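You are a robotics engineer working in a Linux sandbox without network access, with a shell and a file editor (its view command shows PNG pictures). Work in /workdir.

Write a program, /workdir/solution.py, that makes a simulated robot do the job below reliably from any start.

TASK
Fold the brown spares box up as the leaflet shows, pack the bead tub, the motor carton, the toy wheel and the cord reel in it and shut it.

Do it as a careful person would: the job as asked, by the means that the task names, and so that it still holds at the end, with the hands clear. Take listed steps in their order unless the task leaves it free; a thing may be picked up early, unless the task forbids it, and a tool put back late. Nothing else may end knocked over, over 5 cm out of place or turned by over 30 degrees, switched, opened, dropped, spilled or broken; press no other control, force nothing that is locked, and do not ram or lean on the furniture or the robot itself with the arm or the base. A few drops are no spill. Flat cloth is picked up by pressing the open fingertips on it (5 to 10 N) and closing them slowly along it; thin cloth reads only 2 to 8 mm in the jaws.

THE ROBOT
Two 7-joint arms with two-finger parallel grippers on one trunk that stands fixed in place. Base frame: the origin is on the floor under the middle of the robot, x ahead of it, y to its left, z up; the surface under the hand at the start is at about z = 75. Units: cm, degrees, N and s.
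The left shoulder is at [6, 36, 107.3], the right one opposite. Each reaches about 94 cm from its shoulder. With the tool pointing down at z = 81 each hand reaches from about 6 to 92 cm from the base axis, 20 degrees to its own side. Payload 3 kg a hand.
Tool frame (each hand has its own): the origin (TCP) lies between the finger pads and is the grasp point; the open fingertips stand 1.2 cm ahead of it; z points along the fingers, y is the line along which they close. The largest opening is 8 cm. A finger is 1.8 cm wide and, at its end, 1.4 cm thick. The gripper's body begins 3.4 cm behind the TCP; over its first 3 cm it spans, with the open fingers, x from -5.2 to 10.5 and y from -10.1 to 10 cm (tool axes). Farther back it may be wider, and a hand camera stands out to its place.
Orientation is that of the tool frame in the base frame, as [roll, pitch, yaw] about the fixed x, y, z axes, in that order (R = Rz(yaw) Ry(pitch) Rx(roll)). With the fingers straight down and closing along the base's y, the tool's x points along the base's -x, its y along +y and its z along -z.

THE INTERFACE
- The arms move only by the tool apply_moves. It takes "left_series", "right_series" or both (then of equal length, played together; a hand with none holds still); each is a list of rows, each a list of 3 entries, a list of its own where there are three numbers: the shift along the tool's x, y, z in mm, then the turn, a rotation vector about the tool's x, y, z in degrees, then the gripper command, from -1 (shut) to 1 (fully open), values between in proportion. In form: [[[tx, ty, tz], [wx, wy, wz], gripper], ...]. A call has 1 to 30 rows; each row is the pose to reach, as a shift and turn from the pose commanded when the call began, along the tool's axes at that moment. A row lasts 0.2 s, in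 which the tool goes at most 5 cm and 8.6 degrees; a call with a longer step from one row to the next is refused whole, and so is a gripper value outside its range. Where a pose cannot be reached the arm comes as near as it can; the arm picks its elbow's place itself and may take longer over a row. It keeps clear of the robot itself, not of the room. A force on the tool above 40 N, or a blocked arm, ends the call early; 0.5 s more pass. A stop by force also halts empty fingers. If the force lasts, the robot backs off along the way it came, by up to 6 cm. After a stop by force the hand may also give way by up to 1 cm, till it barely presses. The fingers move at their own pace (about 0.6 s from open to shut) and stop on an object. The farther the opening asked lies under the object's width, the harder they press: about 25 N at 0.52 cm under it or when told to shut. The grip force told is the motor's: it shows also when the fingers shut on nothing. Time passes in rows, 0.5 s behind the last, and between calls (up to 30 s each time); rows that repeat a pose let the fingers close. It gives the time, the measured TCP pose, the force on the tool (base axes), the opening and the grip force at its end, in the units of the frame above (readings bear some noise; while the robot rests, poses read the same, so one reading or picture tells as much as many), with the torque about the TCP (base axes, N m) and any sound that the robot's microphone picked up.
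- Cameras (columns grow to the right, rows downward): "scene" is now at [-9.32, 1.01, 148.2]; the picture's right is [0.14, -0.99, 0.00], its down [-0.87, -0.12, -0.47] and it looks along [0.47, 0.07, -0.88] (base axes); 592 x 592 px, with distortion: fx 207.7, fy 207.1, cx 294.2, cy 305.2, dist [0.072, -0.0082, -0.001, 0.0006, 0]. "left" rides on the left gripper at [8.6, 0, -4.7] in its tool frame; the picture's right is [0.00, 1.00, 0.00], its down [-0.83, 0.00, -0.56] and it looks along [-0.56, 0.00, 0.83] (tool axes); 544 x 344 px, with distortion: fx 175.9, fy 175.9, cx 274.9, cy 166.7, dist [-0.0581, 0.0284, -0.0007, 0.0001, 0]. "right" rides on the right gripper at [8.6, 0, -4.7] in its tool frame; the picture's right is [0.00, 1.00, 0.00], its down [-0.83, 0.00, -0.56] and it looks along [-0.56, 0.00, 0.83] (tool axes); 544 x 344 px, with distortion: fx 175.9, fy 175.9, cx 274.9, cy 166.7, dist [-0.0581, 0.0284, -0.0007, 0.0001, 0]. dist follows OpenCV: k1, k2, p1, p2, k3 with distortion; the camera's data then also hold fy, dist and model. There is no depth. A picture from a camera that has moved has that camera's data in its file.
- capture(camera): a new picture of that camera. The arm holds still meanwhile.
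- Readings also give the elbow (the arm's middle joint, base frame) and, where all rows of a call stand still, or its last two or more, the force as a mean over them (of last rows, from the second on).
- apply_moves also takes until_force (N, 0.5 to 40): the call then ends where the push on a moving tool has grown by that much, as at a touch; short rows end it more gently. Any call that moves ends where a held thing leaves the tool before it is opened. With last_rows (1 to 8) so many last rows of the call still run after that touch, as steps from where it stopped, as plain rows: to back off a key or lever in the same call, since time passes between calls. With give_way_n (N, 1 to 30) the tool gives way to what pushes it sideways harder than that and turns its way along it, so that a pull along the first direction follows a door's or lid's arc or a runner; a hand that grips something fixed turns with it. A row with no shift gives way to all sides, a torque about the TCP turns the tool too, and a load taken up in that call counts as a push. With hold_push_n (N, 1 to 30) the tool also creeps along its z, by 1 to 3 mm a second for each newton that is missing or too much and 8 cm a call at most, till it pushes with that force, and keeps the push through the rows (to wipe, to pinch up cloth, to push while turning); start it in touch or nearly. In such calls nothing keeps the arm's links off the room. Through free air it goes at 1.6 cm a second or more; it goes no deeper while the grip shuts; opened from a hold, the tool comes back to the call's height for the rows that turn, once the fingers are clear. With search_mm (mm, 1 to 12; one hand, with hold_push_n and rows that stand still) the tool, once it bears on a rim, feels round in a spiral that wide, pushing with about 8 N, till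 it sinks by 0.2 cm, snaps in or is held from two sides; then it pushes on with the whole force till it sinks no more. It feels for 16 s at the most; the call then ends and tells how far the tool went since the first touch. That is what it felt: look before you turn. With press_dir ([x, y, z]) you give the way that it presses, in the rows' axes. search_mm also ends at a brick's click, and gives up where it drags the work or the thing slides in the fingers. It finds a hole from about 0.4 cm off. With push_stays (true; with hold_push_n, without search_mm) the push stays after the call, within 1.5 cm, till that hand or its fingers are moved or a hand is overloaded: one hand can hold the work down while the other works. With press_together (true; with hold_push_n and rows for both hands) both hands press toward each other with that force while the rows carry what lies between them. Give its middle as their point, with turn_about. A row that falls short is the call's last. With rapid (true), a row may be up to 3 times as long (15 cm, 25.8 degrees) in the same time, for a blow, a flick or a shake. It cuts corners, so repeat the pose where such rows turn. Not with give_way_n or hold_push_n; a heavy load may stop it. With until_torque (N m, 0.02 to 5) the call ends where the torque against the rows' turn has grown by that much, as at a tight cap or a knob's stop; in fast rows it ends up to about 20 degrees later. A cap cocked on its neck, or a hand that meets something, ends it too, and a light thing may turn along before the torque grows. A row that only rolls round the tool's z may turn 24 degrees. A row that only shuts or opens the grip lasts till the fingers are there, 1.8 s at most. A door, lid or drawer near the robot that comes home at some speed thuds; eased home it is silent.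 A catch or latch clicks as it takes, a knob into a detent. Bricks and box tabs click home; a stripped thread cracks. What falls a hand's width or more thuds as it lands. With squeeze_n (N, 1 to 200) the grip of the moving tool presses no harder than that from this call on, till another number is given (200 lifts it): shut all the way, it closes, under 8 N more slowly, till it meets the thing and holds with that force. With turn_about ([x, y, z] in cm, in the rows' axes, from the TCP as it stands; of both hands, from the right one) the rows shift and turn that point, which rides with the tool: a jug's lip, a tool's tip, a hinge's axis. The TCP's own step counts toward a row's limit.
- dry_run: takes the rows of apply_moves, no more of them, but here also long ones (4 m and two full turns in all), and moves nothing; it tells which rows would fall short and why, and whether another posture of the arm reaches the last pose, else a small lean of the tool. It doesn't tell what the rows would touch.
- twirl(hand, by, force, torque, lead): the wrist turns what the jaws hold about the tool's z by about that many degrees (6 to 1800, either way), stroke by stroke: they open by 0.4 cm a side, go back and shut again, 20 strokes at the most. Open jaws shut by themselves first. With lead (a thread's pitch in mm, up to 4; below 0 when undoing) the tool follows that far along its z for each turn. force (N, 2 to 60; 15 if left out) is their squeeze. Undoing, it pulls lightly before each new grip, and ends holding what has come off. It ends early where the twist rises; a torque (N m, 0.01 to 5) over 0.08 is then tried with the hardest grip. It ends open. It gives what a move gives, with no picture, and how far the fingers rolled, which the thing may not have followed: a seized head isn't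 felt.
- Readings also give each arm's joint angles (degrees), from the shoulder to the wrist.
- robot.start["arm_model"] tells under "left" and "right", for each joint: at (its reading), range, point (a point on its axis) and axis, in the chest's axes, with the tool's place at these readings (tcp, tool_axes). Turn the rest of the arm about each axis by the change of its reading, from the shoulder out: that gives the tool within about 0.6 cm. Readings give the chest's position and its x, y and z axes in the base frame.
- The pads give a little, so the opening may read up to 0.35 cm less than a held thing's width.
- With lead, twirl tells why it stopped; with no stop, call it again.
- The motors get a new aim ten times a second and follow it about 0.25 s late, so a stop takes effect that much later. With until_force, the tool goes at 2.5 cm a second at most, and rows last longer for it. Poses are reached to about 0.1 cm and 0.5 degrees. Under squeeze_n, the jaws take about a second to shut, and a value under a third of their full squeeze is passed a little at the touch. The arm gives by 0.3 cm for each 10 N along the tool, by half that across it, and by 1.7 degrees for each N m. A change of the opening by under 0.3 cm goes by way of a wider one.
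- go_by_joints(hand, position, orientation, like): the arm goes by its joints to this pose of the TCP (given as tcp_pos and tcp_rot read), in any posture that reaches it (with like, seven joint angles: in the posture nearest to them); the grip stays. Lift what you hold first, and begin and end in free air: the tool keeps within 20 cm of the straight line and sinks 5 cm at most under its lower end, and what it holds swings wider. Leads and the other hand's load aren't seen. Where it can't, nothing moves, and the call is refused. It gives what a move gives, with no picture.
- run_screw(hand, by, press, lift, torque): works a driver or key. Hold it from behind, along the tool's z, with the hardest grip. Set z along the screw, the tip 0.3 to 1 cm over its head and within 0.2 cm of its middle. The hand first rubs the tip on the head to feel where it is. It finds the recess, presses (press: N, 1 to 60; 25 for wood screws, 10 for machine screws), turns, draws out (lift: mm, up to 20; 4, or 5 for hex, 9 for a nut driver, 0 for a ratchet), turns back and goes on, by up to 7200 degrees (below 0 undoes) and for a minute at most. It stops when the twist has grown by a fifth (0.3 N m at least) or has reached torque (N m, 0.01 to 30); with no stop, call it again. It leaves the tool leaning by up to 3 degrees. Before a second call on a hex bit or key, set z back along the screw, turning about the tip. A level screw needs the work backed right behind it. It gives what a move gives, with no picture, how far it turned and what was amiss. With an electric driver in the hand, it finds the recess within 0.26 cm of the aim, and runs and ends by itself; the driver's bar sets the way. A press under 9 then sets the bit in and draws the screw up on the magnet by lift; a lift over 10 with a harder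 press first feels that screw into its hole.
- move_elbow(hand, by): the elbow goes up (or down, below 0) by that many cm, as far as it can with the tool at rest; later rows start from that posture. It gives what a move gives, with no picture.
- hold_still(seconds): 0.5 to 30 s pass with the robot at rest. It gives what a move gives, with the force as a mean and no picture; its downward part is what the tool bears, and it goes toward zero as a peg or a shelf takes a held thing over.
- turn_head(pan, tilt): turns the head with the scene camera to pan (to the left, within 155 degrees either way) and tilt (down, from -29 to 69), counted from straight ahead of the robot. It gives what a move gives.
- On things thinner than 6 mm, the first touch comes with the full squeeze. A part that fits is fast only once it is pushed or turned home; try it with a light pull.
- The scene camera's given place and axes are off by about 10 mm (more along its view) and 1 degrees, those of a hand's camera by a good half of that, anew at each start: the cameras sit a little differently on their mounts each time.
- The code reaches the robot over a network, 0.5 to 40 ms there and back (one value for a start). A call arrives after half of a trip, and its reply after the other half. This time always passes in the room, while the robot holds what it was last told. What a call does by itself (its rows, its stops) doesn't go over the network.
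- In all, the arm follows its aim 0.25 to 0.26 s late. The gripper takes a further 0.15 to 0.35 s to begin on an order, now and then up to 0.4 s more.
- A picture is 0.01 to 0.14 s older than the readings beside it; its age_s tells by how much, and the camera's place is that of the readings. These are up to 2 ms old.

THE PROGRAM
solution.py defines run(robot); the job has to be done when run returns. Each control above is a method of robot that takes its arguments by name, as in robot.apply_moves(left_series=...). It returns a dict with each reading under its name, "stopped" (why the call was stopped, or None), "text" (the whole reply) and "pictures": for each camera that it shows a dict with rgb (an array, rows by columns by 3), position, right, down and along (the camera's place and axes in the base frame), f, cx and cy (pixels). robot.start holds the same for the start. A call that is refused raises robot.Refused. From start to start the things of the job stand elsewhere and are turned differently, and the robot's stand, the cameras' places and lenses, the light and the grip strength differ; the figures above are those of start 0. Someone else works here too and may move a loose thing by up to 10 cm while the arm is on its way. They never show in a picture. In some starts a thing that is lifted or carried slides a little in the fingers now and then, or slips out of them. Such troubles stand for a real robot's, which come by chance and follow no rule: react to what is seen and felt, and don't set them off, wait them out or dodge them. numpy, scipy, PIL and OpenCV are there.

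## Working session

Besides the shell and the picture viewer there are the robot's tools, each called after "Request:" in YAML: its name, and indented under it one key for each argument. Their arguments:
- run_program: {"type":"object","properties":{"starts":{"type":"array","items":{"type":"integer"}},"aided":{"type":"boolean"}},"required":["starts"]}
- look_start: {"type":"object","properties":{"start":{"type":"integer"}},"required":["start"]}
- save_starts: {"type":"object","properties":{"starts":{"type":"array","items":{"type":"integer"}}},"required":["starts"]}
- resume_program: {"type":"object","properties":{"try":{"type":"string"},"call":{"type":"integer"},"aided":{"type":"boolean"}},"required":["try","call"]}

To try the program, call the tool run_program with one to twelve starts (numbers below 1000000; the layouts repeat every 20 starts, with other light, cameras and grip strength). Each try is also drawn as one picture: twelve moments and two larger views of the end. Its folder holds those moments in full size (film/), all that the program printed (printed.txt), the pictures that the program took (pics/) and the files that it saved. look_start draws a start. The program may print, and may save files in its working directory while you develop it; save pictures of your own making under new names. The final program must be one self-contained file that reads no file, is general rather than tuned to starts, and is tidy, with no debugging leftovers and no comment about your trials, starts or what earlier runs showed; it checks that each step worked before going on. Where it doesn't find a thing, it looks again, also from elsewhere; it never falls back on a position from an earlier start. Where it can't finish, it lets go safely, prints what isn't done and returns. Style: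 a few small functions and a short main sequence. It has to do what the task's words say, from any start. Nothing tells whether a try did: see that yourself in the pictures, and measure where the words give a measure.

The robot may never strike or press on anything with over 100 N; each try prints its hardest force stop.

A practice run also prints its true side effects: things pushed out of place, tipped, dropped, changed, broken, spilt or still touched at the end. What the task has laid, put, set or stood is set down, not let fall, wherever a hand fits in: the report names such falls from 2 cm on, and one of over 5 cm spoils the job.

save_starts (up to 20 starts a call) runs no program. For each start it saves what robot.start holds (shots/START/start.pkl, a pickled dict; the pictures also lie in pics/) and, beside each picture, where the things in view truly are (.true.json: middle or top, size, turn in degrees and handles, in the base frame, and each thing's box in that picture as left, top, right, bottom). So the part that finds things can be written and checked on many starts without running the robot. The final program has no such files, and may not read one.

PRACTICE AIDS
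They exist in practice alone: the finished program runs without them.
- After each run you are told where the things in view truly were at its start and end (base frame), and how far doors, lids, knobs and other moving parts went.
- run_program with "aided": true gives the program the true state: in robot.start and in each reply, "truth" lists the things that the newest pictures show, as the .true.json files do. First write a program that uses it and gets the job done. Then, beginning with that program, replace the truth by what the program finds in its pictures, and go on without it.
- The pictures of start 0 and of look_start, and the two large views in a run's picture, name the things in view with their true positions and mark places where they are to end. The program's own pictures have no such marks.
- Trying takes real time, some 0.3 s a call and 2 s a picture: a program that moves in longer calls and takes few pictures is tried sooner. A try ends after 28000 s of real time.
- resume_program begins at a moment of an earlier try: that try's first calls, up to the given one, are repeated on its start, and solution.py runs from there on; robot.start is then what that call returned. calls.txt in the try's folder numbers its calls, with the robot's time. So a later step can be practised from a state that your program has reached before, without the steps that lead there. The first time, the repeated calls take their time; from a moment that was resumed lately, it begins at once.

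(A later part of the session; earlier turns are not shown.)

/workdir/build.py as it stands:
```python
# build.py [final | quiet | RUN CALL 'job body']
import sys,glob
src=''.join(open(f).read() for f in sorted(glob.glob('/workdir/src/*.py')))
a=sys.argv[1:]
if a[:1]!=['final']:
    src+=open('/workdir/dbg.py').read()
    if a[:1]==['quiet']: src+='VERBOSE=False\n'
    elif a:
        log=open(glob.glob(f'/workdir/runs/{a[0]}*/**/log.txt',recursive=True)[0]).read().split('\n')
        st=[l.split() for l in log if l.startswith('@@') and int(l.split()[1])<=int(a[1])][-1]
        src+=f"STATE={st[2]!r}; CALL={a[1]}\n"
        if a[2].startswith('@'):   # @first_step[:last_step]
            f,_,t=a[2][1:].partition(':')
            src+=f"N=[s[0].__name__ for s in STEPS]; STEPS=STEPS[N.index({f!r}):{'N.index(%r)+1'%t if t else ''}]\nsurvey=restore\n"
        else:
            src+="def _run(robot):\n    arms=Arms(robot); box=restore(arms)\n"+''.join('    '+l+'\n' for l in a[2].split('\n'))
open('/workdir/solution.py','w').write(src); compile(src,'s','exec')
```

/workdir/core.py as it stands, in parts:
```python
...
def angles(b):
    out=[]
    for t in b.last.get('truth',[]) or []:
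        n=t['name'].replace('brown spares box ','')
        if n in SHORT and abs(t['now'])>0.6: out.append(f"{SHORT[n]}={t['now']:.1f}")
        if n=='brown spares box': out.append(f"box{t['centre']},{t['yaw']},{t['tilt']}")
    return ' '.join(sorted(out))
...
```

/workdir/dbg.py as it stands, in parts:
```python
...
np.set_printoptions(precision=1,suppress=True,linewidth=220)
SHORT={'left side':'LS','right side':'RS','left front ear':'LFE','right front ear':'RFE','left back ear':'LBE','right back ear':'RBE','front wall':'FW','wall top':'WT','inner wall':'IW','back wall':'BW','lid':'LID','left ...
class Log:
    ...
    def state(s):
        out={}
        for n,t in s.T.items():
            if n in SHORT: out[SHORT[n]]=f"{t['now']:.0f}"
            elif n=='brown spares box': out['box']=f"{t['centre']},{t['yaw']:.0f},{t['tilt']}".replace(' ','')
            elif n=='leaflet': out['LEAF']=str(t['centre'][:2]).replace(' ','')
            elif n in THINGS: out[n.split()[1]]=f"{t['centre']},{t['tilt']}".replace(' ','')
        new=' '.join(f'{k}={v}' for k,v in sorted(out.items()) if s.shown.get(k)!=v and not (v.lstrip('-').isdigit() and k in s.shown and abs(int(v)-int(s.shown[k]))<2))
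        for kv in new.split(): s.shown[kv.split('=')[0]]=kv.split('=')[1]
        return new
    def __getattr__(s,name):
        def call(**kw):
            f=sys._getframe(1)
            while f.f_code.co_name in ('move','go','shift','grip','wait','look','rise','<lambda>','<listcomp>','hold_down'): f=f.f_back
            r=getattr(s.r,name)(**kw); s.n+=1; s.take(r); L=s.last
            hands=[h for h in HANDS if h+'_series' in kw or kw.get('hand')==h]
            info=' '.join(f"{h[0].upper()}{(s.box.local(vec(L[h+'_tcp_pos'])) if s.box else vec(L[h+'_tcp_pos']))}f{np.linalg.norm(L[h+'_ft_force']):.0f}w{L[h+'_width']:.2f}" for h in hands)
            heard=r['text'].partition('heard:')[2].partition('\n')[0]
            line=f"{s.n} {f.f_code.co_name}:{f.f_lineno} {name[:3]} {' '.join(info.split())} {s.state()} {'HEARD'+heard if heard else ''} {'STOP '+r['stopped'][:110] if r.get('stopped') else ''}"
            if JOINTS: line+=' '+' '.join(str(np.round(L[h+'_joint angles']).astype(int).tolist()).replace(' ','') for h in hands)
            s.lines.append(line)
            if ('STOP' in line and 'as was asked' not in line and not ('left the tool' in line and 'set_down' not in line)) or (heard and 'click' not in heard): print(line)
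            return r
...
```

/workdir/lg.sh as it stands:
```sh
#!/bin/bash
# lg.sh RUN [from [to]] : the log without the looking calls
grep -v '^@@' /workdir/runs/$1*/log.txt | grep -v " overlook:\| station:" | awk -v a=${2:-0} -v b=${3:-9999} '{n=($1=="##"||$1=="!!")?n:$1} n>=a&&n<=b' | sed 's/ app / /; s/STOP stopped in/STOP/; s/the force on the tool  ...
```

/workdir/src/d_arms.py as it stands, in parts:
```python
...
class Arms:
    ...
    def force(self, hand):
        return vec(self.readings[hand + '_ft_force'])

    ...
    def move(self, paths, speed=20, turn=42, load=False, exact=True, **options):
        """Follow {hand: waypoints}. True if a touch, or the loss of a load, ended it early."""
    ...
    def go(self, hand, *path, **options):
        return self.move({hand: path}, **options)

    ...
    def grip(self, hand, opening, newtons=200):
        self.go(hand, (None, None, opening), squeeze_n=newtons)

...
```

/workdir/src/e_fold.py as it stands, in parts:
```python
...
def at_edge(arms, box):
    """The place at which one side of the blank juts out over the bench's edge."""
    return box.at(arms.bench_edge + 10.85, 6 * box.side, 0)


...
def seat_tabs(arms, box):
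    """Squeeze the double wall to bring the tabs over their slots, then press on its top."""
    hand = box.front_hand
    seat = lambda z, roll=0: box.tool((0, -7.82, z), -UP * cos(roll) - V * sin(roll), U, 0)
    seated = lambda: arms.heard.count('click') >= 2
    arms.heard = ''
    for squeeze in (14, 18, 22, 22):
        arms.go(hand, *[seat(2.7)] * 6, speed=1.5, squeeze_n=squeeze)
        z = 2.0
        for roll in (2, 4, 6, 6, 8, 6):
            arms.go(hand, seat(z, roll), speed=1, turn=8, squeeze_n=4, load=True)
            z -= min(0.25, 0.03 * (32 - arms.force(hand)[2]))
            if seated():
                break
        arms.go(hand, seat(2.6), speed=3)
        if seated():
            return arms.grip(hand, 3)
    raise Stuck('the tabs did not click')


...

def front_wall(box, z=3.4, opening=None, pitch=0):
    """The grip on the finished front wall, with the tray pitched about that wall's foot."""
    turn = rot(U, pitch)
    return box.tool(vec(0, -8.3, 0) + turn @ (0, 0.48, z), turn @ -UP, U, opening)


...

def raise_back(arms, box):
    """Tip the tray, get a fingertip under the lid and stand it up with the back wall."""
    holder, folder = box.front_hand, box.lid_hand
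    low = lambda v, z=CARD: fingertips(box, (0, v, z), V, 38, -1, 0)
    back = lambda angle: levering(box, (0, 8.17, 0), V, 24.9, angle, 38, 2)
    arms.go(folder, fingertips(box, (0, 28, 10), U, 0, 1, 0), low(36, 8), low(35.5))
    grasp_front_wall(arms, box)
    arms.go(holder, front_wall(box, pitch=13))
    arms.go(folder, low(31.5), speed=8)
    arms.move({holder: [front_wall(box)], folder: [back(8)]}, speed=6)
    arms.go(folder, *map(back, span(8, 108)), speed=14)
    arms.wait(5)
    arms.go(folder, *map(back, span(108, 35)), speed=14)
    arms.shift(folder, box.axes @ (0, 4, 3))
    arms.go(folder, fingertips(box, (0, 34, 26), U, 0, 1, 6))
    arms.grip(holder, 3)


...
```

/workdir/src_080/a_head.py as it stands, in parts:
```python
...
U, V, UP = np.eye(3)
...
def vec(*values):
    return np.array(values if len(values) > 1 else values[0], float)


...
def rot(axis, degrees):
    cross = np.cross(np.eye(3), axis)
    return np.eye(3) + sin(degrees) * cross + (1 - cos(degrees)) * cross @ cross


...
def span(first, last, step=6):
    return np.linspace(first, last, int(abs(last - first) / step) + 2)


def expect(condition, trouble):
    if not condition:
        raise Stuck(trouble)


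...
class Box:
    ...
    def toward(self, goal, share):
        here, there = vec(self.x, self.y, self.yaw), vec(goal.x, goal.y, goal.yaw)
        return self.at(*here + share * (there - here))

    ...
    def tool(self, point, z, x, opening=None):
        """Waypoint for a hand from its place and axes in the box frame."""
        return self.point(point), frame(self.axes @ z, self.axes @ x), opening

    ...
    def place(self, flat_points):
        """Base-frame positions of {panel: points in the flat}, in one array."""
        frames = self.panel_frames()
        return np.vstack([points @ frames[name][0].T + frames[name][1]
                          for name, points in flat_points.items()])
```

```bash
cd /workdir && W=260 ./lg.sh 088_start118 478 540 | grep -v "vote\| cap" | sed 's/carton=[^ ]* //; s/reel=[^ ]* //; s/tub=[^ ]* //; s/wheel=[^ ]* //'; echo; W=230 ./lg.sh 088_start118 88 98; echo; W=230 ./lg.sh 088_start113 480 | grep "shut_lid\|## [0-9]"
```

```text
478 turn_box:848 R[1.6 5.8 4.6]f3w0.28 box=[60.2,0.0,75.1],-180,0 [4,40,36,115,-39,37,-25]
479 turn_box:851 R[1.6 5.8 4.5]f1w2.48 RS=86 [4,40,36,115,-39,37,-25]
## 485 at [60.1 -0. 0.2] e[-0.1 -0. 0.2] sh0.97 FW49/50 WT65/43 IW99/70
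## STEP shut_lid from 485
489 shut_lid:927 L[ 0.1 -9.8 4.2]f1w3.95 R[-0. 30.7 6. ]f1w7.95 FW=40 box=[60.2,-4.2,75.1],180,0 [-115,-64,122,116,120,98,38] [-10,31,6,120,58,52,-52]
490 shut_lid:929 R[ 0.1 16.7 5.9]f2w7.96 BW=86 LID=12 box=[60.2,-4.0,75.1],180,0 [-2,32,13,120,66,42,-48]
491 shut_lid:930 R[-0.3 10.5 7.8]f3w7.94 BW=104 FW=60 IW=56 LBE=136 LFE=91 LID=20 RBE=136 RFE=92 RS=75 WT=47 box=[60.5,-2.6,76.9],-180,12 STOP row 5 (right hand
!! the wings did not go into the box
492 let_go:524 L[ -0.2 -10.5 4.7]f5w7.45 RFE=90 box=[60.5,-2.6,76.8],-179,12 [-116,-63,122,117,120,98,38]
493 let_go:525 L[ -0.2 -14.8 6.8]f1w7.48 BW=95 FW=51 LBE=105 LFE=88 LID=16 RBE=105 RW=80 WT=43 box=[60.5,0.0,75.1],-180,0 [-118,-62,118,119,116,102,36]
494 let_go:524 R[-0.3 10.3 7.8]f1w7.96 [2,32,17,118,68,38,-43]
495 let_go:525 R[-0.2 14. 11.3]f1w7.95 BW=69 LID=12 LW=80 box=[60.4,2.4,75.1],180,0 [-1,26,15,122,65,43,-42]
496 let_go:527 L[ -0. -14.7 22. ]f1w7.48 R[-0.3 13.8 22. ]f1w7.95 BW=54 LID=10 box=[60.4,2.5,75.1],180,0 [-106,-49,101,123,105,103,46] [-1,13,14,123,59,50,-30]
## 502 at [60.2 2.4 0.1] e[-0.2 -0.1 0.1] sh0.66 WT65/43 IW99/56 BW52/54 LID113/10 FL87/54 RS76/73 RW99/80 RBE88/105 LS72/83 LW99/80 LBE89/105
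## 508 at [60.3 2.4 0.2] e[-0.1 -0.1 0.2] sh0.93 WT64/43 IW99/56 LID8/10 FL55/54 RW98/80 RBE88/105 LS73/83 LW79/80 LBE89/105
512 shut_lid:927 L[-0. -9.9 4.2]f1w3.96 R[ 0. 30.6 6.1]f1w7.95 FW=40 IW=58 box=[60.4,-1.7,75.1],180,0 [-127,-54,132,116,109,90,33] [-14,31,13,121,56,48,-49]
513 shut_lid:929 R[-0. 16.6 6. ]f0w7.95 BW=87 LBE=89 LID=12 RBE=89 box=[60.4,-1.5,75.1],180,0 [-5,34,20,119,63,37,-44]
514 shut_lid:930 R[-0.4 10.4 7.8]f6w7.94 BW=106 FW=60 IW=56 LBE=135 LFE=91 LID=18 RBE=135 WT=45 box=[60.6,-0.2,76.9],-179,12 STOP row 5 (right hand): touch
!! the wings did not go into the box
515 let_go:524 L[ -0.1 -10.6 4.8]f4w7.45 box=[60.6,0.0,76.8],-179,12 [-127,-53,132,116,109,90,33]
516 let_go:525 L[ 0. -14.7 6.8]f1w7.45 BW=96 FW=52 LBE=107 LFE=88 LID=16 RBE=107 WT=43 box=[60.6,2.5,75.1],-179,0 [-128,-51,128,118,105,93,32]
517 let_go:524 R[-0.3 10.2 7.8]f1w7.96 [-1,35,23,116,65,34,-40]
518 let_go:525 R[-0.4 13.8 11.2]f1w7.95 BW=77 LBE=89 LID=13 box=[60.5,2.7,75.1],-180,0 [-4,28,22,120,63,39,-39]
519 let_go:527 L[ 0. -14.8 22.2]f1w7.45 R[-0.4 13.7 21.8]f1w7.95 BW=60 LID=10 RBE=88 [-116,-33,113,123,92,91,44] [-5,15,21,121,58,47,-27]
## 525 at [60.4 2.7 0.6] e[-0.1 -0. 0.6] sh0.69 WT64/43 IW99/56 BW91/60 LID91/10 FL88/54 RW98/80 LS70/83
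## 531 at [60.4 2.6 0.7] e[-0.1 -0.1 0.7] sh0.91 WT63/43 IW99/56 BW52/60 LID9/10 FL55/54 RW98/80 LS71/83
535 shut_lid:927 L[ 0. -9.9 4.2]f1w3.98 R[-0.1 30.5 6. ]f0w7.95 FW=40 IW=58 box=[60.6,-1.5,75.1],-179,0 [-127,-54,132,116,110,90,33] [-8,32,7,120,59,50,-50]
536 shut_lid:929 R[ 0. 16.7 6.2]f2w7.95 BW=86 LID=12 box=[60.6,-1.3,75.2],-179,0 [0,33,14,118,66,40,-45]
537 shut_lid:930 R[-0.4 10.3 7.9]f5w7.94 BW=106 FW=59 IW=56 LBE=135 LFE=90 LID=18 RBE=135 WT=46 box=[60.9,0.0,76.9],-179,12 STOP row 5 (right hand): touch
!! the wings did not go into the box
538 let_go:524 L[ -0.1 -10.7 4.7]f3w7.48 LBE=133 RBE=133 RFE=88 box=[60.9,0.3,76.7],-179,11 [-127,-53,132,117,109,90,33]
!! the left arm did not reach its pose
539 let_go:524 R[-0.3 10.2 7.8]f3w7.94 [4,34,18,116,68,37,-41]
540 let_go:525 R[-0.2 13.7 11.3]f0w7.95 BW=88 FW=47 LBE=90 LFE=88 LID=15 RBE=90 WT=44 box=[60.8,0.0,75.2],-179,0 [2,28,16,119,65,41,-40]

88 lay_at_edge:590 L[-0.1 -8.9 15.1]f1w3.98 R[ 0. 16. 15.]f1w3.97 [3,28,11,106,-7,46,-31] [44,22,0,115,0,43,91]
89 lay_at_edge:591 L[-0. -9. 2.]f1w3.98 R[ 0.1 15.8 2.2]f1w3.97 [4,43,8,104,-10,34,-29] [44,37,0,113,0,30,91]
90 lay_at_edge:592 L[-0.1 -9. 1.5]f7w3.99 R[ 0.1 15.9 1.5]f4w3.95 [5,44,8,103,-10,34,-29] [43,38,0,113,1,28,91]
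91 lay_at_edge:593 L[-0.1 -9. 1.5]f6w3.99 R[ 0.1 15.9 1.5]f4w3.95 [5,44,8,104,-10,34,-29] [43,38,0,113,1,28,91]
92 lay_at_edge:595 L[ 0.5 -7.5 1.5]f6w3.94 R[-2.2 17.4 1.5]f7w3.95 box=[61.7,15.1,75.1],135,0 [7,42,7,107,-9,32,-22] [40,37,1,117,-1,27,82]
93 lay_at_edge:595 L[ 1.2 -5.7 1.5]f6w4.01 R[-4.6 18.7 1.5]f7w3.94 box=[61.1,14.1,75.2],139,0 [9,40,6,111,-7,30,-15] [36,35,2,119,-2,25,74]
94 lay_at_edge:595 L[ 1.7 -3.9 1.5]f8w4.01 R[-6.9 19.7 1.5]f7w3.97 box=[60.7,13.2,75.1],143,0 [11,38,4,114,-6,28,-8] [33,34,3,121,-4,25,66]
95 lay_at_edge:595 L[ 2.2 -1.8 1.5]f8w4.00 R[-9.1 20.6 1.5]f9w3.92 box=[60.1,12.2,75.1],148,0 [14,36,3,118,-4,26,0] [29,34,4,122,-6,24,58]
96 lay_at_edge:595 L[ 2.5 -1.1 1.5]f1w4.00 R[-10. 20.9 1.5]f2w3.96 box=[60.0,11.8,75.1],150,0 STOP row 2 (left hand): the force on the tool passed its limit at 40 N (the readings are from after the [15,36,3,119,-4,25,2] [28,34,5,1
!! a hand met something
97 let_go:524 L[ 2.5 -1.2 1.5]f1w7.46 box=[60.0,11.9,75.1],150,0 [15,36,3,119,-4,25,2]
98 let_go:525 L[ 2.6 -1.1 6.5]f0w7.45 box=[60.0,11.9,75.2],150,0 [14,29,3,121,-3,30,2]

489 shut_lid:927 L[-0.1 -9.9 4.2]f1w3.95 R[-0. 30.7 6. ]f1w7.98 [-124,-54,133,115,111,88,35] [-10,31,6,120,58,52,-52]
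490 shut_lid:929 R[-0. 16.7 5.8]f2w7.98 BW=67 LID=11 box=[60.2,0.0,75.1],-180,0 carton=[56.6,3.3,76.6],0 tub=[57.0,-2.6,76.6],0 wheel=[63.1,3.6,76.3],0 [-2,32,14,120,66,42,-47]
491 shut_lid:930 R[-0. 5.6 7.2]f2w7.99 BW=90 LBE=90 LID=66 box=[60.2,0.1,75.1],-180,0 reel=[63.7,-2.5,76.6],0 tub=[57.0,-2.5,76.6],0 wheel=[63.2,3.6,76.3],0 [14,33,12,116,55,29,-24]
492 shut_lid:933 L[ 0.1 -13.5 10.7]f1w3.95 [-123,-46,126,120,104,90,36]
493 shut_lid:934 L[-0. -7.5 8.5]f5w3.95 BW=86 FL=109 LID=74 box=[60.2,0.0,75.1],-180,0 carton=[56.7,3.3,76.6],0 [-120,-49,130,117,110,86,38]
494 shut_lid:935 L[ 0. -8.1 7.3]f5w3.95 R[-0.2 5.8 6.2]f12w7.99 FL=99 LID=79 carton=[56.6,3.2,76.6],0 reel=[63.7,-2.6,76.6],0 tub=[57.0,-2.6,76.6],0 [-121,-50,130,116,110,86,37] [14,34,13,115,55,28,-26]
495 shut_lid:936 L[ -0.1 -13.5 8.3]f1w3.95 FL=93 LID=82 box=[60.1,0.1,75.1],-180,0 carton=[56.6,3.3,76.6],0 reel=[63.6,-2.5,76.6],0 tub=[56.9,-2.5,76.6],0 wheel=[63.1,3.7,76.3],0 [-124,-50,127,118,106,91,35]
496 shut_lid:937 R[-0. 5.7 4.4]f2w7.99 BW=88 FL=88 LID=92 tub=[57.0,-2.5,76.6],0 [14,37,13,114,56,27,-27]
497 shut_lid:939 R[0.1 7.7 7.2]f0w7.98 [12,32,12,118,55,30,-26]
## 503 at [60.2 0.1 0.3] e[0.1 0. 0.3] sh1.01 WT80/73 IW100/106 BW88/88 LID90/92 FL88/87
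```

```bash
cd /workdir && grep -v '^@@' runs/088_start118/log.txt | awk '{n=($1=="##"||$1=="!!")?n:$1} n>=262&&n<=486' | grep "STEP\|FW\|WT=\|IW=\|seat_tabs\|grasp_front\|turn_box" | sed 's/ app / /; s/  */ /g; s/\[[-0-9,]*\]$//' | cut -c1-200
```

```text
264 roll_front:778 L[-0. -7.5 6.1]f4w4.27 FW=90 IW=92 LFE=91 WT=10 
265 roll_front:778 L[-0.1 -7.4 4.6]f26w2.00 IW=120 WT=32 
266 roll_front:779 R[ 0. 21.5 4.4]f1w8.00 IW=123 WT=40 
267 seat_tabs:749 L[-0.2 -8. 3.3]f13w0.94 WT=57 
268 seat_tabs:752 L[-0.1 -7.9 2.5]f12w1.04 IW=120 
269 seat_tabs:752 L[-0.1 -7.9 2.5]f13w1.01 IW=118 WT=61 box=[63.3,6.4,75.1],-180,0 
270 seat_tabs:752 L[-0.2 -7.8 2.4]f21w1.06 IW=113 WT=66 
271 seat_tabs:752 L[-0.2 -7.8 2.3]f26w1.06 IW=106 WT=74 
272 seat_tabs:752 L[-0.2 -7.8 2.3]f29w1.07 IW=101 WT=80 box=[63.4,6.4,75.1],-180,0 HEARD click, click 
273 seat_tabs:756 L[-0.1 -7.8 2.6]f1w0.92 WT=78 box=[63.2,6.3,75.3],180,0 
274 seat_tabs:758 L[-0.1 -7.8 2.6]f1w3.06 box=[63.2,6.4,75.1],180,0 
## 280 at [63.2 6.4 -0.5] e[-0. -0. -0.5] sh0.97 FW89/90 WT81/77 IW100/102
## STEP raise_back from 280
282 grasp_front_wall:790 L[-0. -7.7 3.5]f1w3.52 
283 grasp_front_wall:791 L[-0. -7.7 3.5]f1w0.92 IW=104 box=[63.2,6.2,75.2],180,0 
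292 raise_back:810 L[-0.1 -7.8 3.4]f1w3.05 WT=76 
## STEP fold_flap from 298
299 grasp_front_wall:790 L[-0.2 -7.9 3.5]f1w3.50 
300 grasp_front_wall:791 L[-0.2 -8. 3.5]f1w0.92 box=[63.2,6.4,75.2],180,0 
305 fold_flap:833 R[ 0. 24.4 14.6]f5w0.28 FL=55 IW=106 LID=9 box=[63.2,6.5,75.2],180,0 
308 fold_flap:836 L[-0.1 -7.9 3.6]f1w3.04 FW=88 IW=94 LFE=89 WT=58 box=[63.2,7.1,75.1],180,0 
310 overlook:477 L[ 0.1 -7.7 22. ]f2w2.95 R[ 0.1 19.8 24.1]f1w2.95 FW=53 IW=70 LID=5 LS=84 RS=86 WT=42 box=[62.9,13.7,76.0],180,6 [19,17,2,111,-1,52,21] 
## 315 at [62.7 13.7 -0.1] e[-0.2 -0.1 -0.1] sh0.85 FW88/52 WT81/42 IW100/70 BW40/0 FL54/54
## STEP turn_lid_to_robot from 315
318 turn_box:845 R[ 8.5 -1.6 4.5]f2w2.98 
319 turn_box:846 R[ 8.5 -1.5 4.5]f1w0.30 RS=90 box=[62.9,13.9,75.1],180,0 
320 turn_box:848 R[5. 5.1 4.6]f2w0.30 BW=36 FW=51 LFE=87 box=[56.5,0.0,75.3],90,1 
321 turn_box:851 R[5. 5. 4.5]f0w2.48 RS=86 box=[56.5,0.0,75.1],90,0 
## 327 at [ 58. 0. -89.8] e[1.5 0. 0.2] sh0.73 FW76/51 WT80/42 IW100/70 BW28/36
## STEP fold_wings from 327
## 357 at [ 58. 0.1 -89.4] e[ 0.7 -0. 0.6] sh0.69 FW61/51 WT75/42 IW100/70 BW34/41 RW88/99 LW89/99
## STEP pack from 357
## 363 at [ 57.5 0.1 -89.5] e[ 0.2 -0. 0.5] sh0.85 FW52/51 WT72/42 IW100/70 RW89/99 LW92/99
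## 415 at [ 57.4 0.1 -89.5] e[ 0.1 -0. 0.5] sh0.90 FW45/50 WT67/43 IW100/71 RW94/99
## 441 at [ 57.4 0.1 -89.5] e[ 0.1 -0. 0.5] sh0.84 FW43/50 WT66/43 IW99/71
## 467 at [ 57.4 0.1 -89.4] e[ 0.1 -0. 0.6] sh0.88 FW42/50 WT66/43 IW99/71
## 473 at [ 57.4 0.1 -89.4] e[ 0.1 -0. 0.6] sh0.88 FW41/50 WT65/43 IW99/71
## STEP turn_lid_aside from 473
476 turn_box:845 R[ 8.6 -1.6 4.6]f1w2.95 
477 turn_box:846 R[ 8.6 -1.5 4.6]f1w0.28 RS=90 box=[57.4,0.0,75.2],91,0 carton=[60.7,3.7,76.6],0 reel=[54.9,-3.6,76.6],0 tub=[54.6,3.2,76.6],0 wheel=[60.9,-3.1,76.3],0 
478 turn_box:848 R[1.6 5.8 4.6]f3w0.28 box=[60.2,0.0,75.1],-180,0 carton=[56.6,3.4,76.6],0 reel=[63.8,-2.5,76.6],0 tub=[57.0,-2.7,76.6],0 wheel=[63.4,3.4,76.3],0 
479 turn_box:851 R[1.6 5.8 4.5]f1w2.48 RS=86 reel=[63.7,-2.5,76.6],0 
## 485 at [60.1 -0. 0.2] e[-0.1 -0. 0.2] sh0.97 FW49/50 WT65/43 IW99/70
## STEP shut_lid from 485
```

```bash
cd /workdir && W=250 ./lg.sh 088_start118 280 311 | grep -v vote; for r in 088_start113 088_start127 088_start110 086_start122 086_start106; do echo $r; grep "fold_flap\|raise_back" runs/$r/log.txt | grep -v STEP | sed 's/ app / /; s/  */ /g; s/\[[-0-9,]*\]$//' | cut -c1-170 | tail -9; done
```

```text
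281 raise_back:800 R[-0. 35.5 1.9]f1w0.00 [-4,38,3,115,57,44,42]
282 grasp_front_wall:790 L[-0. -7.7 3.5]f1w3.52 [20,37,1,112,-1,31,21]
283 grasp_front_wall:791 L[-0. -7.7 3.5]f1w0.92 IW=104 box=[63.2,6.2,75.2],180,0 [20,37,1,112,-1,31,21]
284 raise_back:802 L[-0.1 -8.5 3.5]f1w0.92 box=[63.1,6.5,76.9],179,13 [6,37,13,115,11,26,6]
285 raise_back:803 R[ 0.1 31.5 1.8]f1w0.00 box=[63.2,6.6,76.9],179,12 [-1,38,5,115,59,42,44]
286 raise_back:804 L[-0.1 -7.9 3.4]f2w0.92 R[ 0.1 33.1 2.3]f1w0.00 LID=4 box=[63.2,6.4,75.2],180,0 [20,37,1,112,-1,31,21] [-2,37,4,115,58,43,43]
287 raise_back:805 R[-0.1 2.6 22.5]f1w0.00 FL=3 LID=21 box=[63.2,6.4,75.4],180,1 [20,26,12,105,46,39,86]
288 raise_back:806 hol box=[63.2,6.3,75.3],180,1 
289 raise_back:807 R[ 0. 28.8 13.3]f2w0.00 FL=1 LID=8 box=[63.2,6.3,75.2],180,0 [1,23,5,120,53,47,55]
290 raise_back:808 R[-0. 32.8 16.2]f1w0.00 [-1,19,2,120,50,52,56]
291 raise_back:809 R[ 0. 33.9 27.2]f1w6.00 box=[63.2,6.3,75.1],180,0 [5,8,4,116,-1,56,9]
292 raise_back:810 L[-0.1 -7.8 3.4]f1w3.05 WT=76 [20,37,1,112,-1,31,21]
## 298 at [63.2 6.3 -0.6] e[ 0. 0. -0.6] sh0.91 WT81/76 BW40/0
## STEP fold_flap from 298
299 grasp_front_wall:790 L[-0.2 -7.9 3.5]f1w3.50 [20,37,1,112,-1,32,21]
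300 grasp_front_wall:791 L[-0.2 -8. 3.5]f1w0.92 box=[63.2,6.4,75.2],180,0 [20,37,1,112,-1,32,21]
301 fold_flap:828 R[ 0.2 24.2 18.2]f1w8.00 [19,19,0,114,-9,50,26]
302 fold_flap:829 R[ 0. 28.7 12.6]f1w8.00 LID=6 box=[63.2,6.5,75.2],180,0 [5,22,7,121,13,35,2]
303 fold_flap:830 R[ 0. 25.5 13.6]f4w0.30 FL=44 LID=11 box=[63.2,6.6,75.2],180,0 [8,22,7,120,12,37,6]
304 fold_flap:832 R[ 0. 23.7 12.9]f3w0.28 FL=110 LID=7 box=[63.2,6.3,75.3],180,1 [41,41,-12,93,-38,82,48]
305 fold_flap:833 R[ 0. 24.4 14.6]f5w0.28 FL=55 IW=106 LID=9 box=[63.2,6.5,75.2],180,0 [-16,27,35,115,-26,46,36]
306 fold_flap:834 R[ 0.1 21.6 17.2]f5w0.29 LID=13 [-8,27,34,109,-32,58,43]
307 fold_flap:835 R[ 0.1 21.6 17.1]f1w2.95 LID=8 box=[63.2,6.4,75.2],180,0 [-8,27,34,109,-32,58,44]
308 fold_flap:836 L[-0.1 -7.9 3.6]f1w3.04 FW=88 IW=94 LFE=89 WT=58 box=[63.2,7.1,75.1],180,0 [20,37,1,112,-1,32,21]
309 fold_flap:837 R[ 0.1 19.8 24.1]f1w2.95 box=[63.1,7.3,75.2],180,0 [-7,22,36,104,-27,66,40]
## 315 at [62.7 13.7 -0.1] e[-0.2 -0.1 -0.1] sh0.85 FW88/52 WT81/42 IW100/70 BW40/0 FL54/54
## STEP turn_lid_to_robot from 315
088_start113
301 fold_flap:828 R[ 0. 24.3 18.1]f2w8.01 IW=105 
302 fold_flap:829 R[-0.1 28.8 12.7]f1w8.01 LID=6 box=[62.9,6.2,75.2],-177,0 
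303 fold_flap:830 R[ 0. 25.4 13.7]f5w0.32 FL=42 LID=11 
304 fold_flap:832 R[-0.1 23.6 12.9]f2w0.38 FL=105 LID=8 box=[62.9,6.1,75.2],-177,0 
305 fold_flap:833 R[ 0. 24.3 14.6]f2w0.28 FL=55 box=[62.9,6.2,75.2],-177,0 
306 fold_flap:834 R[-0.1 21.6 17.2]f3w0.28 LID=10 
307 fold_flap:835 R[-0.1 21.5 17.2]f0w3.01 LID=8 
308 fold_flap:836 L[-0.1 -7.9 3.5]f1w3.04 WT=74 box=[62.9,6.2,75.1],-177,0 
309 fold_flap:837 R[ 0.1 19.9 24.4]f1w3.01 
088_start127
312 fold_flap:828 R[ 0.3 24.4 18. ]f2w8.00 IW=105 
313 fold_flap:829 R[-0. 28.9 12.7]f1w8.00 LID=6 
314 fold_flap:830 R[-0. 25.5 13.7]f6w0.53 FL=34 LID=13 box=[63.3,6.5,75.2],179,0 
315 fold_flap:832 R[ 0.1 23.6 12.9]f2w0.26 FL=108 LID=8 box=[63.2,6.4,75.2],179,0 
316 fold_flap:833 R[-0.1 24.4 14.5]f3w0.26 FL=54 box=[63.3,6.5,75.2],179,0 
317 fold_flap:834 R[ 0.1 21.6 17.1]f4w0.26 LID=12 box=[63.2,6.5,75.2],179,0 
318 fold_flap:835 R[ 0.2 21.5 17. ]f1w2.97 LID=8 box=[63.2,6.4,75.2],179,0 
319 fold_flap:836 L[-0.3 -7.9 3.4]f1w3.04 WT=74 box=[63.2,6.5,75.1],179,0 
320 fold_flap:837 R[ 0.3 19.9 24.1]f2w2.97 
088_start110
300 fold_flap:828 R[ 0.1 24.2 18. ]f1w8.03 box=[53.2,5.4,75.2],-178,0 
301 fold_flap:829 R[-0. 28.8 12.6]f1w8.03 LID=6 box=[53.3,5.4,75.2],-178,0 
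302 fold_flap:830 R[-0. 25.4 13.6]f3w0.58 FL=31 IW=105 LID=11 box=[53.3,5.5,75.2],-178,0 
303 fold_flap:832 R[-0. 23.6 12.9]f2w0.28 FL=105 box=[53.2,5.4,75.2],-178,0 
304 fold_flap:833 R[ 0. 24.3 14.4]f1w0.28 FL=54 LID=8 box=[53.2,5.5,75.2],-178,0 
305 fold_flap:834 R[ 0. 21.6 17. ]f2w0.28 
306 fold_flap:835 R[ 0. 21.6 16.9]f1w2.98 box=[53.2,5.4,75.2],-178,0 
307 fold_flap:836 L[ 0. -7.9 3.4]f1w3.04 WT=74 box=[53.2,5.4,75.1],-178,0 
308 fold_flap:837 R[ 0.1 19.9 24.2]f1w2.98 
086_start122
313 fold_flap:824 R[ 0.2 24.2 18.2]f1w7.99 box=[43.8,5.5,75.2],-177,0 
314 fold_flap:825 R[-0.1 28.7 12.6]f1w7.99 LID=6 
315 fold_flap:826 R[-0.1 25.4 13.7]f4w0.31 FL=42 LID=12 box=[43.8,5.6,75.2],-177,0 
316 fold_flap:828 R[-0.1 23.6 12.9]f1w0.31 FL=107 LID=9 box=[43.8,5.5,75.2],-177,0 
317 fold_flap:829 R[-0. 24.4 14.5]f4w0.31 FL=54 box=[43.7,5.6,75.2],-177,0 
318 fold_flap:830 R[-0.2 21.8 17.1]f2w0.31 WT=77 box=[43.8,5.5,75.2],-177,0 
319 fold_flap:831 R[-0.2 21.7 17. ]f0w3.00 
320 fold_flap:832 L[-0. -7.8 3.4]f1w3.07 box=[43.8,5.5,75.1],-177,0 
321 fold_flap:833 R[ 0.1 20. 24.4]f1w3.00 
086_start106
262 fold_flap:824 L[-0. 24.3 18.1]f1w8.00 box=[52.9,-5.3,75.2],-1,0 
263 fold_flap:825 L[-0.1 28.8 12.6]f1w8.00 LID=6 
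264 fold_flap:826 L[-0. 25.4 13.7]f5w0.27 FL=42 LID=11 box=[52.9,-5.4,75.2],-1,0 
265 fold_flap:828 L[-0.1 23.7 12.9]f1w0.27 FL=107 LID=9 box=[52.9,-5.3,75.1],-1,0 
266 fold_flap:829 L[-0.1 24.3 14.5]f3w0.27 FL=54 box=[52.9,-5.4,75.2],-1,0 
267 fold_flap:830 L[-0.1 21.7 17. ]f4w0.27 LID=12 box=[52.9,-5.4,75.1],-1,0 
268 fold_flap:831 L[-0.1 21.7 17. ]f1w3.00 LID=8 box=[52.9,-5.3,75.1],-1,0 
269 fold_flap:832 R[-0. -7.8 3.4]f1w3.04 
270 fold_flap:833 L[-0. 19.9 24.2]f1w3.00 
```

```bash
cd /workdir && python3 - <<'EOF'
p='src/e_fold.py'; s=open(p).read()
a=s.index("def front_wall"); b=s.index("def raise_back")
s=s[:a]+'''def front_wall(box, z=1.95, opening=None, pitch=0):
    """The hand astride the finished front wall, with the tray pitched about that wall's foot."""
    turn = rot(U, pitch)
    return box.tool(vec(0, -8.3, 0) + turn @ (0, 0.48, z), turn @ -UP, U, opening)


def hold_front_wall(arms, box):
    """The palm presses on the wall and the fingers only flank it: a pinch would lift the tabs out."""
    hand = box.front_hand
    arms.go(hand, front_wall(box, 11, 3.5), front_wall(box, 2.9), speed=15)
    arms.go(hand, front_wall(box), speed=1.5)
    arms.grip(hand, 1.1)
    expect(arms.force(hand)[2] > 4, 'the front wall is not under the palm')


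'''+s[b:]
s=s.replace("grasp_front_wall","hold_front_wall")
open(p,'w').write(s)
p='dbg.py'; s=open(p).read()
s=s.replace("""if n in SHORT: out[SHORT[n]]=f"{t['now']:.0f}\"""","""if n in SHORT: out[SHORT[n]]=f"{t['now']:.1f}" if n=='wall top' and t['now']>60 else f"{t['now']:.0f}\"""")
s=s.replace("r['stopped'][:110]","r['stopped'][:110 if 'limit' not in r['stopped'] else 330]")
open(p,'w').write(s)
EOF
python3 build.py 088_start118 280 '@raise_back:fold_flap'
```

```text
(no output)
```

Request:
resume_program:
  try: "088_start118"
  call: 280
  aided: true

```text
start 118: the program ran to its end; ended at 564 s after 37 calls; force stops 1, the hardest at 40 N; side effects: none; picture: runs/089_start118/film.png
truly, at the start (base frame, cm): brown spares box middle [62.2, 15.9, 75.1], turned 132.0 degrees; bead tub middle [64.9, 44.4, 76.3], turned 0.0 degrees; brown spares box inside top [62.0, 15.8, 75.3], turned 132.0 degrees; motor carton middle [55.4, 48.5, 76.3], turned -93.0 degrees; toy wheel middle [60.1, -25.3, 76.0], turned -37.0 degrees; cord reel middle [51.5, -35.2, 76.3], turned -20.0 degrees; brown spares box left lid wing middle [53.0, -6.1, 75.1], turned to 0.0 degrees (shut 90.0, open 0.0); brown spares box right front ear middle [62.6, 31.5, 75.1], turned to -0.0 degrees (shut 90.0, open 0.0); brown spares box lid flap middle [39.1, -4.8, 75.1], turned to -0.0 degrees (shut 90.0, open 0.0); brown spares box lid middle [46.4, 1.8, 75.1], turned to -0.0 degrees (shut 90.0, open 0.0); brown spares box left back ear middle [61.7, 0.3, 75.1], turned to 0.0 degrees (shut 90.0, open 0.0); brown spares box right side middle [54.6, 24.3, 75.1], turned to 0.0 degrees (shut 90.0, open 0.0); brown spares box back wall middle [54.1, 8.6, 75.1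], turned to -0.0 degrees (shut 90.0, open 0.0); brown spares box wall top middle [72.4, 25.1, 75.1], turned to -0.0 degrees (shut 90.0, open 0.0); brown spares box front wall middle [70.2, 23.1, 75.1], turned to -0.0 degrees (shut 90.0, open 0.0); brown spares box inner wall middle [74.6, 27.1, 75.1], turned to -0.0 degrees (shut 90.0, open 0.0)
truly, at the end (base frame, cm): brown spares box middle [63.3, 6.4, 75.1], turned 179.0 degrees; bead tub middle [64.2, 49.0, 76.3], turned 0.0 degrees; brown spares box inside top [63.3, 6.2, 75.3], turned 179.0 degrees; motor carton middle [55.4, 48.5, 76.3], turned -93.0 degrees; toy wheel middle [62.5, -49.0, 76.0], turned -37.0 degrees; cord reel middle [52.4, -49.0, 76.3], turned -20.0 degrees; brown spares box lid flap middle [63.0, -16.0, 91.8], turned to 53.6 degrees (shut 90.0, open 0.0); brown spares box lid middle [63.1, -11.2, 84.1], turned to 7.3 degrees (shut 90.0, open 0.0); brown spares box right lid wing middle [52.9, -11.3, 84.3], turned to 0.2 degrees (shut 90.0, open 0.0); brown spares box wall top middle [63.4, 14.2, 80.5], turned to 77.0 degrees (shut 90.0, open 0.0); brown spares box left lid wing middle [73.3, -11.5, 84.3], turned to 1.0 degrees (shut 90.0, open 0.0); brown spares box inner wall middle [63.4, 13.8, 78.0], turned to 102.1 degrees (shut 90.0, open 0.0); brown spares box front wall middle [63.4, 14.5, 77.8], turned to 89.6 degrees (shut 90.0, open 0.0); brown spares box right front ear middle [57.6, 14.3, 77.9], turned to 89.6 degrees (shut 90.0, open 0.0); brown spares box right side middle [54.6, 6.5, 77.8], turned to 88.8 degrees (shut 90.0, open 0.0); brown spares box back wall middle [63.2, -3.9, 76.8], turned to 39.3 degrees (shut 90.0, open 0.0)
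truly, parts that move: brown spares box left lid wing turns from 90 (shut) to 0 (open) degrees: 0 at the start, 0 to 1.3 on the way, 1 at the end; brown spares box right front ear turns from 90 (shut) to 0 (open) degrees: -0 at the start, -21.1 to 150.9 on the way, 89.6 at the end; brown spares box lid flap turns from 90 (shut) to 0 (open) degrees: -0 at the start, -0 to 105.1 on the way, 53.6 at the end; brown spares box lid turns from 90 (shut) to 0 (open) degrees: -0 at the start, -1.3 to 20.8 on the way, 7.3 at the end; brown spares box left back ear turns from 90 (shut) to 0 (open) degrees: 0 at the start, -8.5 to 149.9 on the way, 88.5 at the end; brown spares box right side turns from 90 (shut) to 0 (open) degrees: 0 at the start, -0.5 to 143.8 on the way, 88.8 at the end; brown spares box back wall turns from 90 (shut) to 0 (open) degrees: -0 at the start, -0.9 to 39.3 on the way, 39.3 at the end; brown spares box wall top turns from 90 (shut) to 0 (open) degrees: -0 at the start, -0.1 to 79.6 on the way, 77 at the end
299 at [63.2  6.3 -0.5] e[ 0.  -0.  -0.5] sh1.01 BW41/0
317 at [63.3  6.3 -0.9] e[ 0.  -0.1  0.1] sh0.95 BW39/0 FL54/54
```

```bash
cd /workdir && W=200 ./lg.sh 089_start118 | grep -v vote | sed 's/\[[-0-9,]*\]//g'
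```

```text
## STEP raise_back from 280
281 raise_back:803 R[-0. 35.4 1.7]f0w0.00 BW=0 FL=0 FW=90 IW=102 LFE=90 LID=-0 LS=89 LW=1 RFE=90 RS=89 RW=0 WT=76.9 box=[63.2,6.4,75.1],180,0 carton=[55.4,48.5,76.3],0 reel=[52.4,-49.0,76.3],0 tub=[64
282 hold_front_wall:792 L[ 0. -7.7 3. ]f1w3.50 LBE=88 
283 hold_front_wall:793 L[ 0.1 -7.7 2.3]f6w3.50 RBE=88 WT=77.0 box=[63.2,6.4,75.2],180,0 
284 hold_front_wall:794 L[ 0. -7.8 2.3]f9w1.18 box=[63.3,6.4,75.2],180,0 
285 raise_back:805 L[ 0.1 -8.2 2.3]f7w1.13 box=[63.3,6.5,76.7],180,11 
286 raise_back:806 R[ 0. 31.4 1.8]f1w0.00 box=[63.2,6.5,76.8],180,11 
287 raise_back:807 L[ 0. -7.8 2.3]f6w1.12 R[ 0. 33. 2.3]f2w0.00 LID=5 box=[63.2,6.3,75.1],180,0  
288 raise_back:808 R[-0.1 2.5 22.5]f1w0.00 FL=3 LID=21 box=[63.2,6.3,75.5],180,2 
289 raise_back:809 hol 
290 raise_back:810 R[-0.1 28.8 13.3]f1w0.00 FL=1 LID=8 box=[63.2,6.3,75.2],180,0 
291 raise_back:811 R[ 0. 32.7 16.2]f2w0.00 
292 raise_back:812 R[-0.1 33.9 27.2]f1w6.03 
293 raise_back:813 L[ 0.1 -7.7 2.3]f1w3.00 box=[63.2,6.3,75.1],180,0 
## 299 at [63.2 6.3 -0.5] e[ 0. -0. -0.5] sh1.01 BW41/0
## STEP fold_flap from 299
300 hold_front_wall:792 L[-0.1 -7.7 2.8]f1w3.53 
301 hold_front_wall:793 L[-0.1 -7.8 2.3]f7w3.53 box=[63.3,6.3,75.1],180,0 
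302 hold_front_wall:794 L[-0.1 -7.8 2.3]f8w1.18 box=[63.3,6.3,75.2],180,0 
303 fold_flap:831 R[-0. 24.2 18.1]f1w8.01 box=[63.3,6.3,75.1],180,0 
304 fold_flap:832 R[-0.1 28.8 12.6]f1w8.01 LID=6 
305 fold_flap:833 R[-0. 25.4 13.7]f5w0.35 FL=40 LID=12 box=[63.3,6.4,75.1],180,0 
306 fold_flap:835 R[ 0. 23.7 12.8]f2w0.36 FL=105 LID=8 box=[63.3,6.3,75.2],180,0 
307 fold_flap:836 R[-0.1 24.4 14.5]f4w0.29 FL=54 box=[63.3,6.4,75.1],180,0 
308 fold_flap:837 R[ 0.1 21.7 17. ]f4w0.29 LID=11 box=[63.3,6.4,75.1],179,0 
309 fold_flap:838 R[ 0.2 21.5 17.1]f1w2.95 LID=7 
310 fold_flap:839 L[-0.1 -7.9 2.3]f1w3.04 
311 fold_flap:840 R[ 0.1 19.8 24.3]f1w2.95 
## 317 at [63.3 6.3 -0.9] e[ 0. -0.1 0.1] sh0.95 BW39/0 FL54/54
```

```bash
cd /workdir && python3 - <<'EOF'
p='src/e_fold.py'; s=open(p).read()
s=s.replace("def front_wall(box, z=1.95,","def front_wall(box, z=1.85,")
s=s.replace("""    seated = lambda: arms.heard.count('click') >= 2
""","")
s=s.replace("""            z -= min(0.25, 0.03 * (32 - arms.force(hand)[2]))
            if seated():
                break
        arms.go(hand, seat(2.6), speed=3)
        if seated():
            return arms.grip(hand, 3)
""","""            if arms.heard.count('click') >= 2:
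                return arms.grip(hand, 3)
            z -= min(0.25, 0.03 * (32 - arms.force(hand)[2]))
        arms.go(hand, seat(2.7), speed=3)
""")
open(p,'w').write(s)
EOF
grep -n "^9[4-7]\b\|^ *9[4-7] " runs/088_start118/calls.txt | cut -c1-400
cat > /tmp/b.txt <<'EOF'
goal=at_edge(arms,box)
def on(place,z): return {box.front_hand:[place.tool((0,-9,z+1.1),-UP,U,4)], box.lid_hand:[place.tool((0,16,z+1.1),-UP,U,4)]}
ks=span(0,1,0.15)[1:]
for h,w in on(box.toward(goal,ks[3]),0.15).items(): arms.aim[h]=w[0]
for k in ks[4:]:
    try: arms.move(on(box.toward(goal,k),0.15),speed=6,turn=20)
    except Stuck: print(arms.readings['text'])
EOF
python3 build.py 088_start118 95 "$(cat /tmp/b.txt)"
```

```text
94:94 109.2 s apply_moves
95:95 110.2 s apply_moves
96:96 111.1 s apply_moves
97:97 112.4 s apply_moves
```

Request:
resume_program:
  try: "088_start118"
  call: 95
  aided: true

```text
start 118: the program ran to its end; ended at 114 s after 3 calls; force stops 2, the hardest at 40 N; side effects: spares is still touched; spares lid is still touched; picture: runs/090_start118/film.png
truly, at the start (base frame, cm): brown spares box middle [62.2, 15.9, 75.1], turned 132.0 degrees; bead tub middle [64.9, 44.4, 76.3], turned 0.0 degrees; brown spares box inside top [62.0, 15.8, 75.3], turned 132.0 degrees; motor carton middle [55.4, 48.5, 76.3], turned -93.0 degrees; toy wheel middle [60.1, -25.3, 76.0], turned -37.0 degrees; cord reel middle [51.5, -35.2, 76.3], turned -20.0 degrees; brown spares box left lid wing middle [53.0, -6.1, 75.1], turned to 0.0 degrees (shut 90.0, open 0.0); brown spares box right front ear middle [62.6, 31.5, 75.1], turned to -0.0 degrees (shut 90.0, open 0.0); brown spares box lid flap middle [39.1, -4.8, 75.1], turned to -0.0 degrees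 (shut 90.0, open 0.0); brown spares box lid middle [46.4, 1.8, 75.1], turned to -0.0 degrees (shut 90.0, open 0.0); brown spares box left back ear middle [61.7, 0.3, 75.1], turned to 0.0 degrees (shut 90.0, open 0.0); brown spares box right side middle [54.6, 24.3, 75.1], turned to 0.0 degrees (shut 90.0, open 0.0); brown spares box back wall middle [54.1, 8.6, 75.1], turned to -0.0 degrees (shut 90.0, open 0.0); brown spares box wall top middle [72.4, 25.1, 75.1], turned to -0.0 degrees (shut 90.0, open 0.0); brown spares box front wall middle [70.2, 23.1, 75.1], turned to -0.0 degrees (shut 90.0, open 0.0); brown spares box inner wall middle [74.6, 27.1, 75.1], turned to -0.0 degrees (shut 90.0, open 0.0)
truly, at the end (base frame, cm): brown spares box middle [59.0, 10.1, 75.1], turned 157.0 degrees; bead tub middle [64.2, 49.0, 76.3], turned 0.0 degrees; brown spares box inside top [58.9, 9.9, 75.3], turned 157.0 degrees; motor carton middle [55.4, 48.5, 76.3], turned -93.0 degrees; toy wheel middle [62.5, -49.0, 76.0], turned -37.0 degrees; cord reel middle [52.4, -49.0, 76.3], turned -20.0 degrees; brown spares box lid middle [50.8, -9.4, 75.1], turned to 0.0 degrees (shut 90.0, open 0.0); brown spares box left lid wing middle [60.1, -13.7, 75.2], turned to 0.3 degrees (shut 90.0, open 0.0); brown spares box right side middle [48.5, 14.4, 75.2], turned to 0.1 degrees (shut 90.0, open 0.0); brown spares box front wall middle [63.2, 20.0, 75.2], turned to 0.0 degrees (shut 90.0, open 0.0); brown spares box right front ear middle [52.7, 24.3, 75.2], turned to 0.1 degrees (shut 90.0, open 0.0); brown spares box back wall middle [54.8, 0.1, 75.1], turned to -0.0 degrees (shut 90.0, open 0.0); brown spares box left back ear middle [65.3, -4.2, 75.2], turned to 0.2 degrees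 (shut 90.0, open 0.0); brown spares box wall top middle [64.3, 22.8, 75.2], turned to 0.1 degrees (shut 90.0, open 0.0); brown spares box lid flap middle [47.0, -18.5, 75.2], turned to 0.3 degrees (shut 90.0, open 0.0); brown spares box inner wall middle [65.4, 25.5, 75.2], turned to 0.0 degrees (shut 90.0, open 0.0)
truly, parts that move: brown spares box left lid wing turns from 90 (shut) to 0 (open) degrees: 0 at the start, 0 to 0.3 on the way, 0.3 at the end; brown spares box right front ear turns from 90 (shut) to 0 (open) degrees: -0 at the start, -0 to 0.1 on the way, 0.1 at the end; brown spares box lid flap turns from 90 (shut) to 0 (open) degrees: -0 at the start, -0 to 0.3 on the way, 0.3 at the end; brown spares box lid turns from 90 (shut) to 0 (open) degrees: -0 at the start, -0 to -0 on the way, 0 at the end; brown spares box left back ear turns from 90 (shut) to 0 (open) degrees: 0 at the start, 0 to 0.2 on the way, 0.2 at the end; brown spares box right side turns from 90 (shut) to 0 (open) degrees: 0 at the start, 0 to 0.1 on the way, 0.1 at the end; brown spares box back wall turns from 90 (shut) to 0 (open) degrees: -0 at the start, -0 to -0 on the way, -0 at the end; brown spares box wall top turns from 90 (shut) to 0 (open) degrees: -0 at the start, -0 to 0.1 on the way, 0.1 at the end
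e measured one [15,36,3,119,-4,25,2] [28,34,5,122,-6,24,55]
96 !! a hand met something
t: 111.1
left_tcp_pos: [61.24, 18.41, 76.53]
left_tcp_rot: [180.0, 0.4, 161.9]
left_ft_force: [-0.3, 0.2, 0.3]
left_wrist_torque: [0.0, 0.04, 0.04]
left_width: 3.96
left_gripper_force: 0.6
left_joint angles: [14.8, 35.5, 2.6, 119.0, -3.5, 25.2, 2.0]
left_elbow: [30.05, 29.22, 128.34]
right_tcp_pos: [53.28, -5.57, 76.53]
right_tcp_rot: [180.0, -0.1, 162.1]
right_ft_force: [0.4, -0.3, 1.2]
right_wrist_torque: [0.01, -0.02, -0.04]
right_width: 3.98
right_gripper_force: 0.0
right_joint angles: [27.5, 33.8, 4.7, 122.4, -6.4, 24.0, 55.1]
right_elbow: [27.13, -23.91, 128.7]
left joints allow a turn about the tool's z of: [250.0, -160.0]
right joints allow a turn about the tool's z of: [110.0, -300.0]
chest position: [-0.01, 0.01, 107.31]
chest axes: [[1.0, 0.0, 0.0], [0.0, 1.0, 0.0], [0.0, 0.0, 1.0]]
head pan, tilt: [7.6, 57.1]
stops so far: 1, the hardest at 40 N
stopped in row 2 (left hand): the force on the tool passed its limit at 40 N (the readings are from after the stop); the commanded pose is now the measured one
97 _run:1280 app L[2.9 1.6 1.5]f1w3.97 R[-12.3 21.3 1.5]f3w3.98 box=[59.6,11.1,75.2],153,0  STOP stopped in row 4 (right hand): the force on the tool passed its limit at 40 N (the readings are from after the stop); the commanded pose is now the measured one [18,34,1,123,-2,24,11] [24,34,6,122,-8,24,46]
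97 !! a hand met something
t: 112.5
left_tcp_pos: [58.93, 16.89, 76.54]
left_tcp_rot: [-179.9, 0.2, 170.0]
left_ft_force: [-0.8, -1.0, 0.4]
left_wrist_torque: [0.03, -0.01, 0.01]
left_width: 3.97
left_gripper_force: 0.1
left_joint angles: [18.5, 33.7, 1.2, 122.6, -1.5, 23.5, 10.8]
left_elbow: [28.83, 28.22, 128.97]
right_tcp_pos: [54.49, -7.55, 76.53]
right_tcp_rot: [-180.0, -0.1, 170.1]
right_ft_force: [-1.1, -0.2, 3.0]
right_wrist_torque: [-0.04, 0.0, -0.01]
right_width: 3.98
right_gripper_force: 0.2
right_joint angles: [23.5, 33.9, 6.1, 122.3, -8.3, 24.2, 46.0]
right_elbow: [28.28, -25.58, 128.94]
left joints allow a turn about the tool's z of: [260.0, -150.0]
right joints allow a turn about the tool's z of: [120.0, -290.0]
chest position: [-0.02, -0.0, 107.31]
chest axes: [[1.0, 0.0, 0.0001], [0.0, 1.0, 0.0002], [-0.0001, -0.0002, 1.0]]
head pan, tilt: [7.6, 57.1]
stops so far: 2, the hardest at 40 N
stopped in row 4 (right hand): the force on the tool passed its limit at 40 N (the readings are from after the stop); the commanded pose is now the measured one
```

```bash
cd /workdir && grep -h "left the tool" runs/08[068]_*/log.txt runs/079_*/log.txt | awk '{print $2}' | sed 's/:.*//' | sort | uniq -c; grep -h "STOP" runs/08[068]_*/log.txt runs/079_*/log.txt | grep -v "left the tool\|limit" | awk '{print $2}' | sed 's/:.*//' | sort | uniq -c; echo; for r in runs/08[68]_*; do echo $r $(grep -c "hover" $r/log.txt) $(grep -o "LEAF=[^ ]*" $r/log.txt | tr '\n' ' '); done
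```

```text
     15 fold_wing
      1 roll_front
      1 seat_tabs
      2 set_down
      1 let_go
    148 set_down
      3 shut_lid

runs/086_start101 45 LEAF=[91.8,-1.5]
runs/086_start103 40 LEAF=[87.5,-3.0]
runs/086_start105 35 LEAF=[81.9,-22.3]
runs/086_start106 35 LEAF=[87.4,-9.8]
runs/086_start107 0
runs/086_start122 45 LEAF=[74.2,9.6] LEAF=[75.5,9.6]
runs/088_start108 40 LEAF=[81.6,-7.3]
runs/088_start110 45 LEAF=[87.7,-11.2]
runs/088_start113 40 LEAF=[98.0,-7.7]
runs/088_start114 45 LEAF=[86.9,-5.9]
runs/088_start118 35 LEAF=[95.5,7.4]
runs/088_start127 45 LEAF=[96.7,13.2]
```

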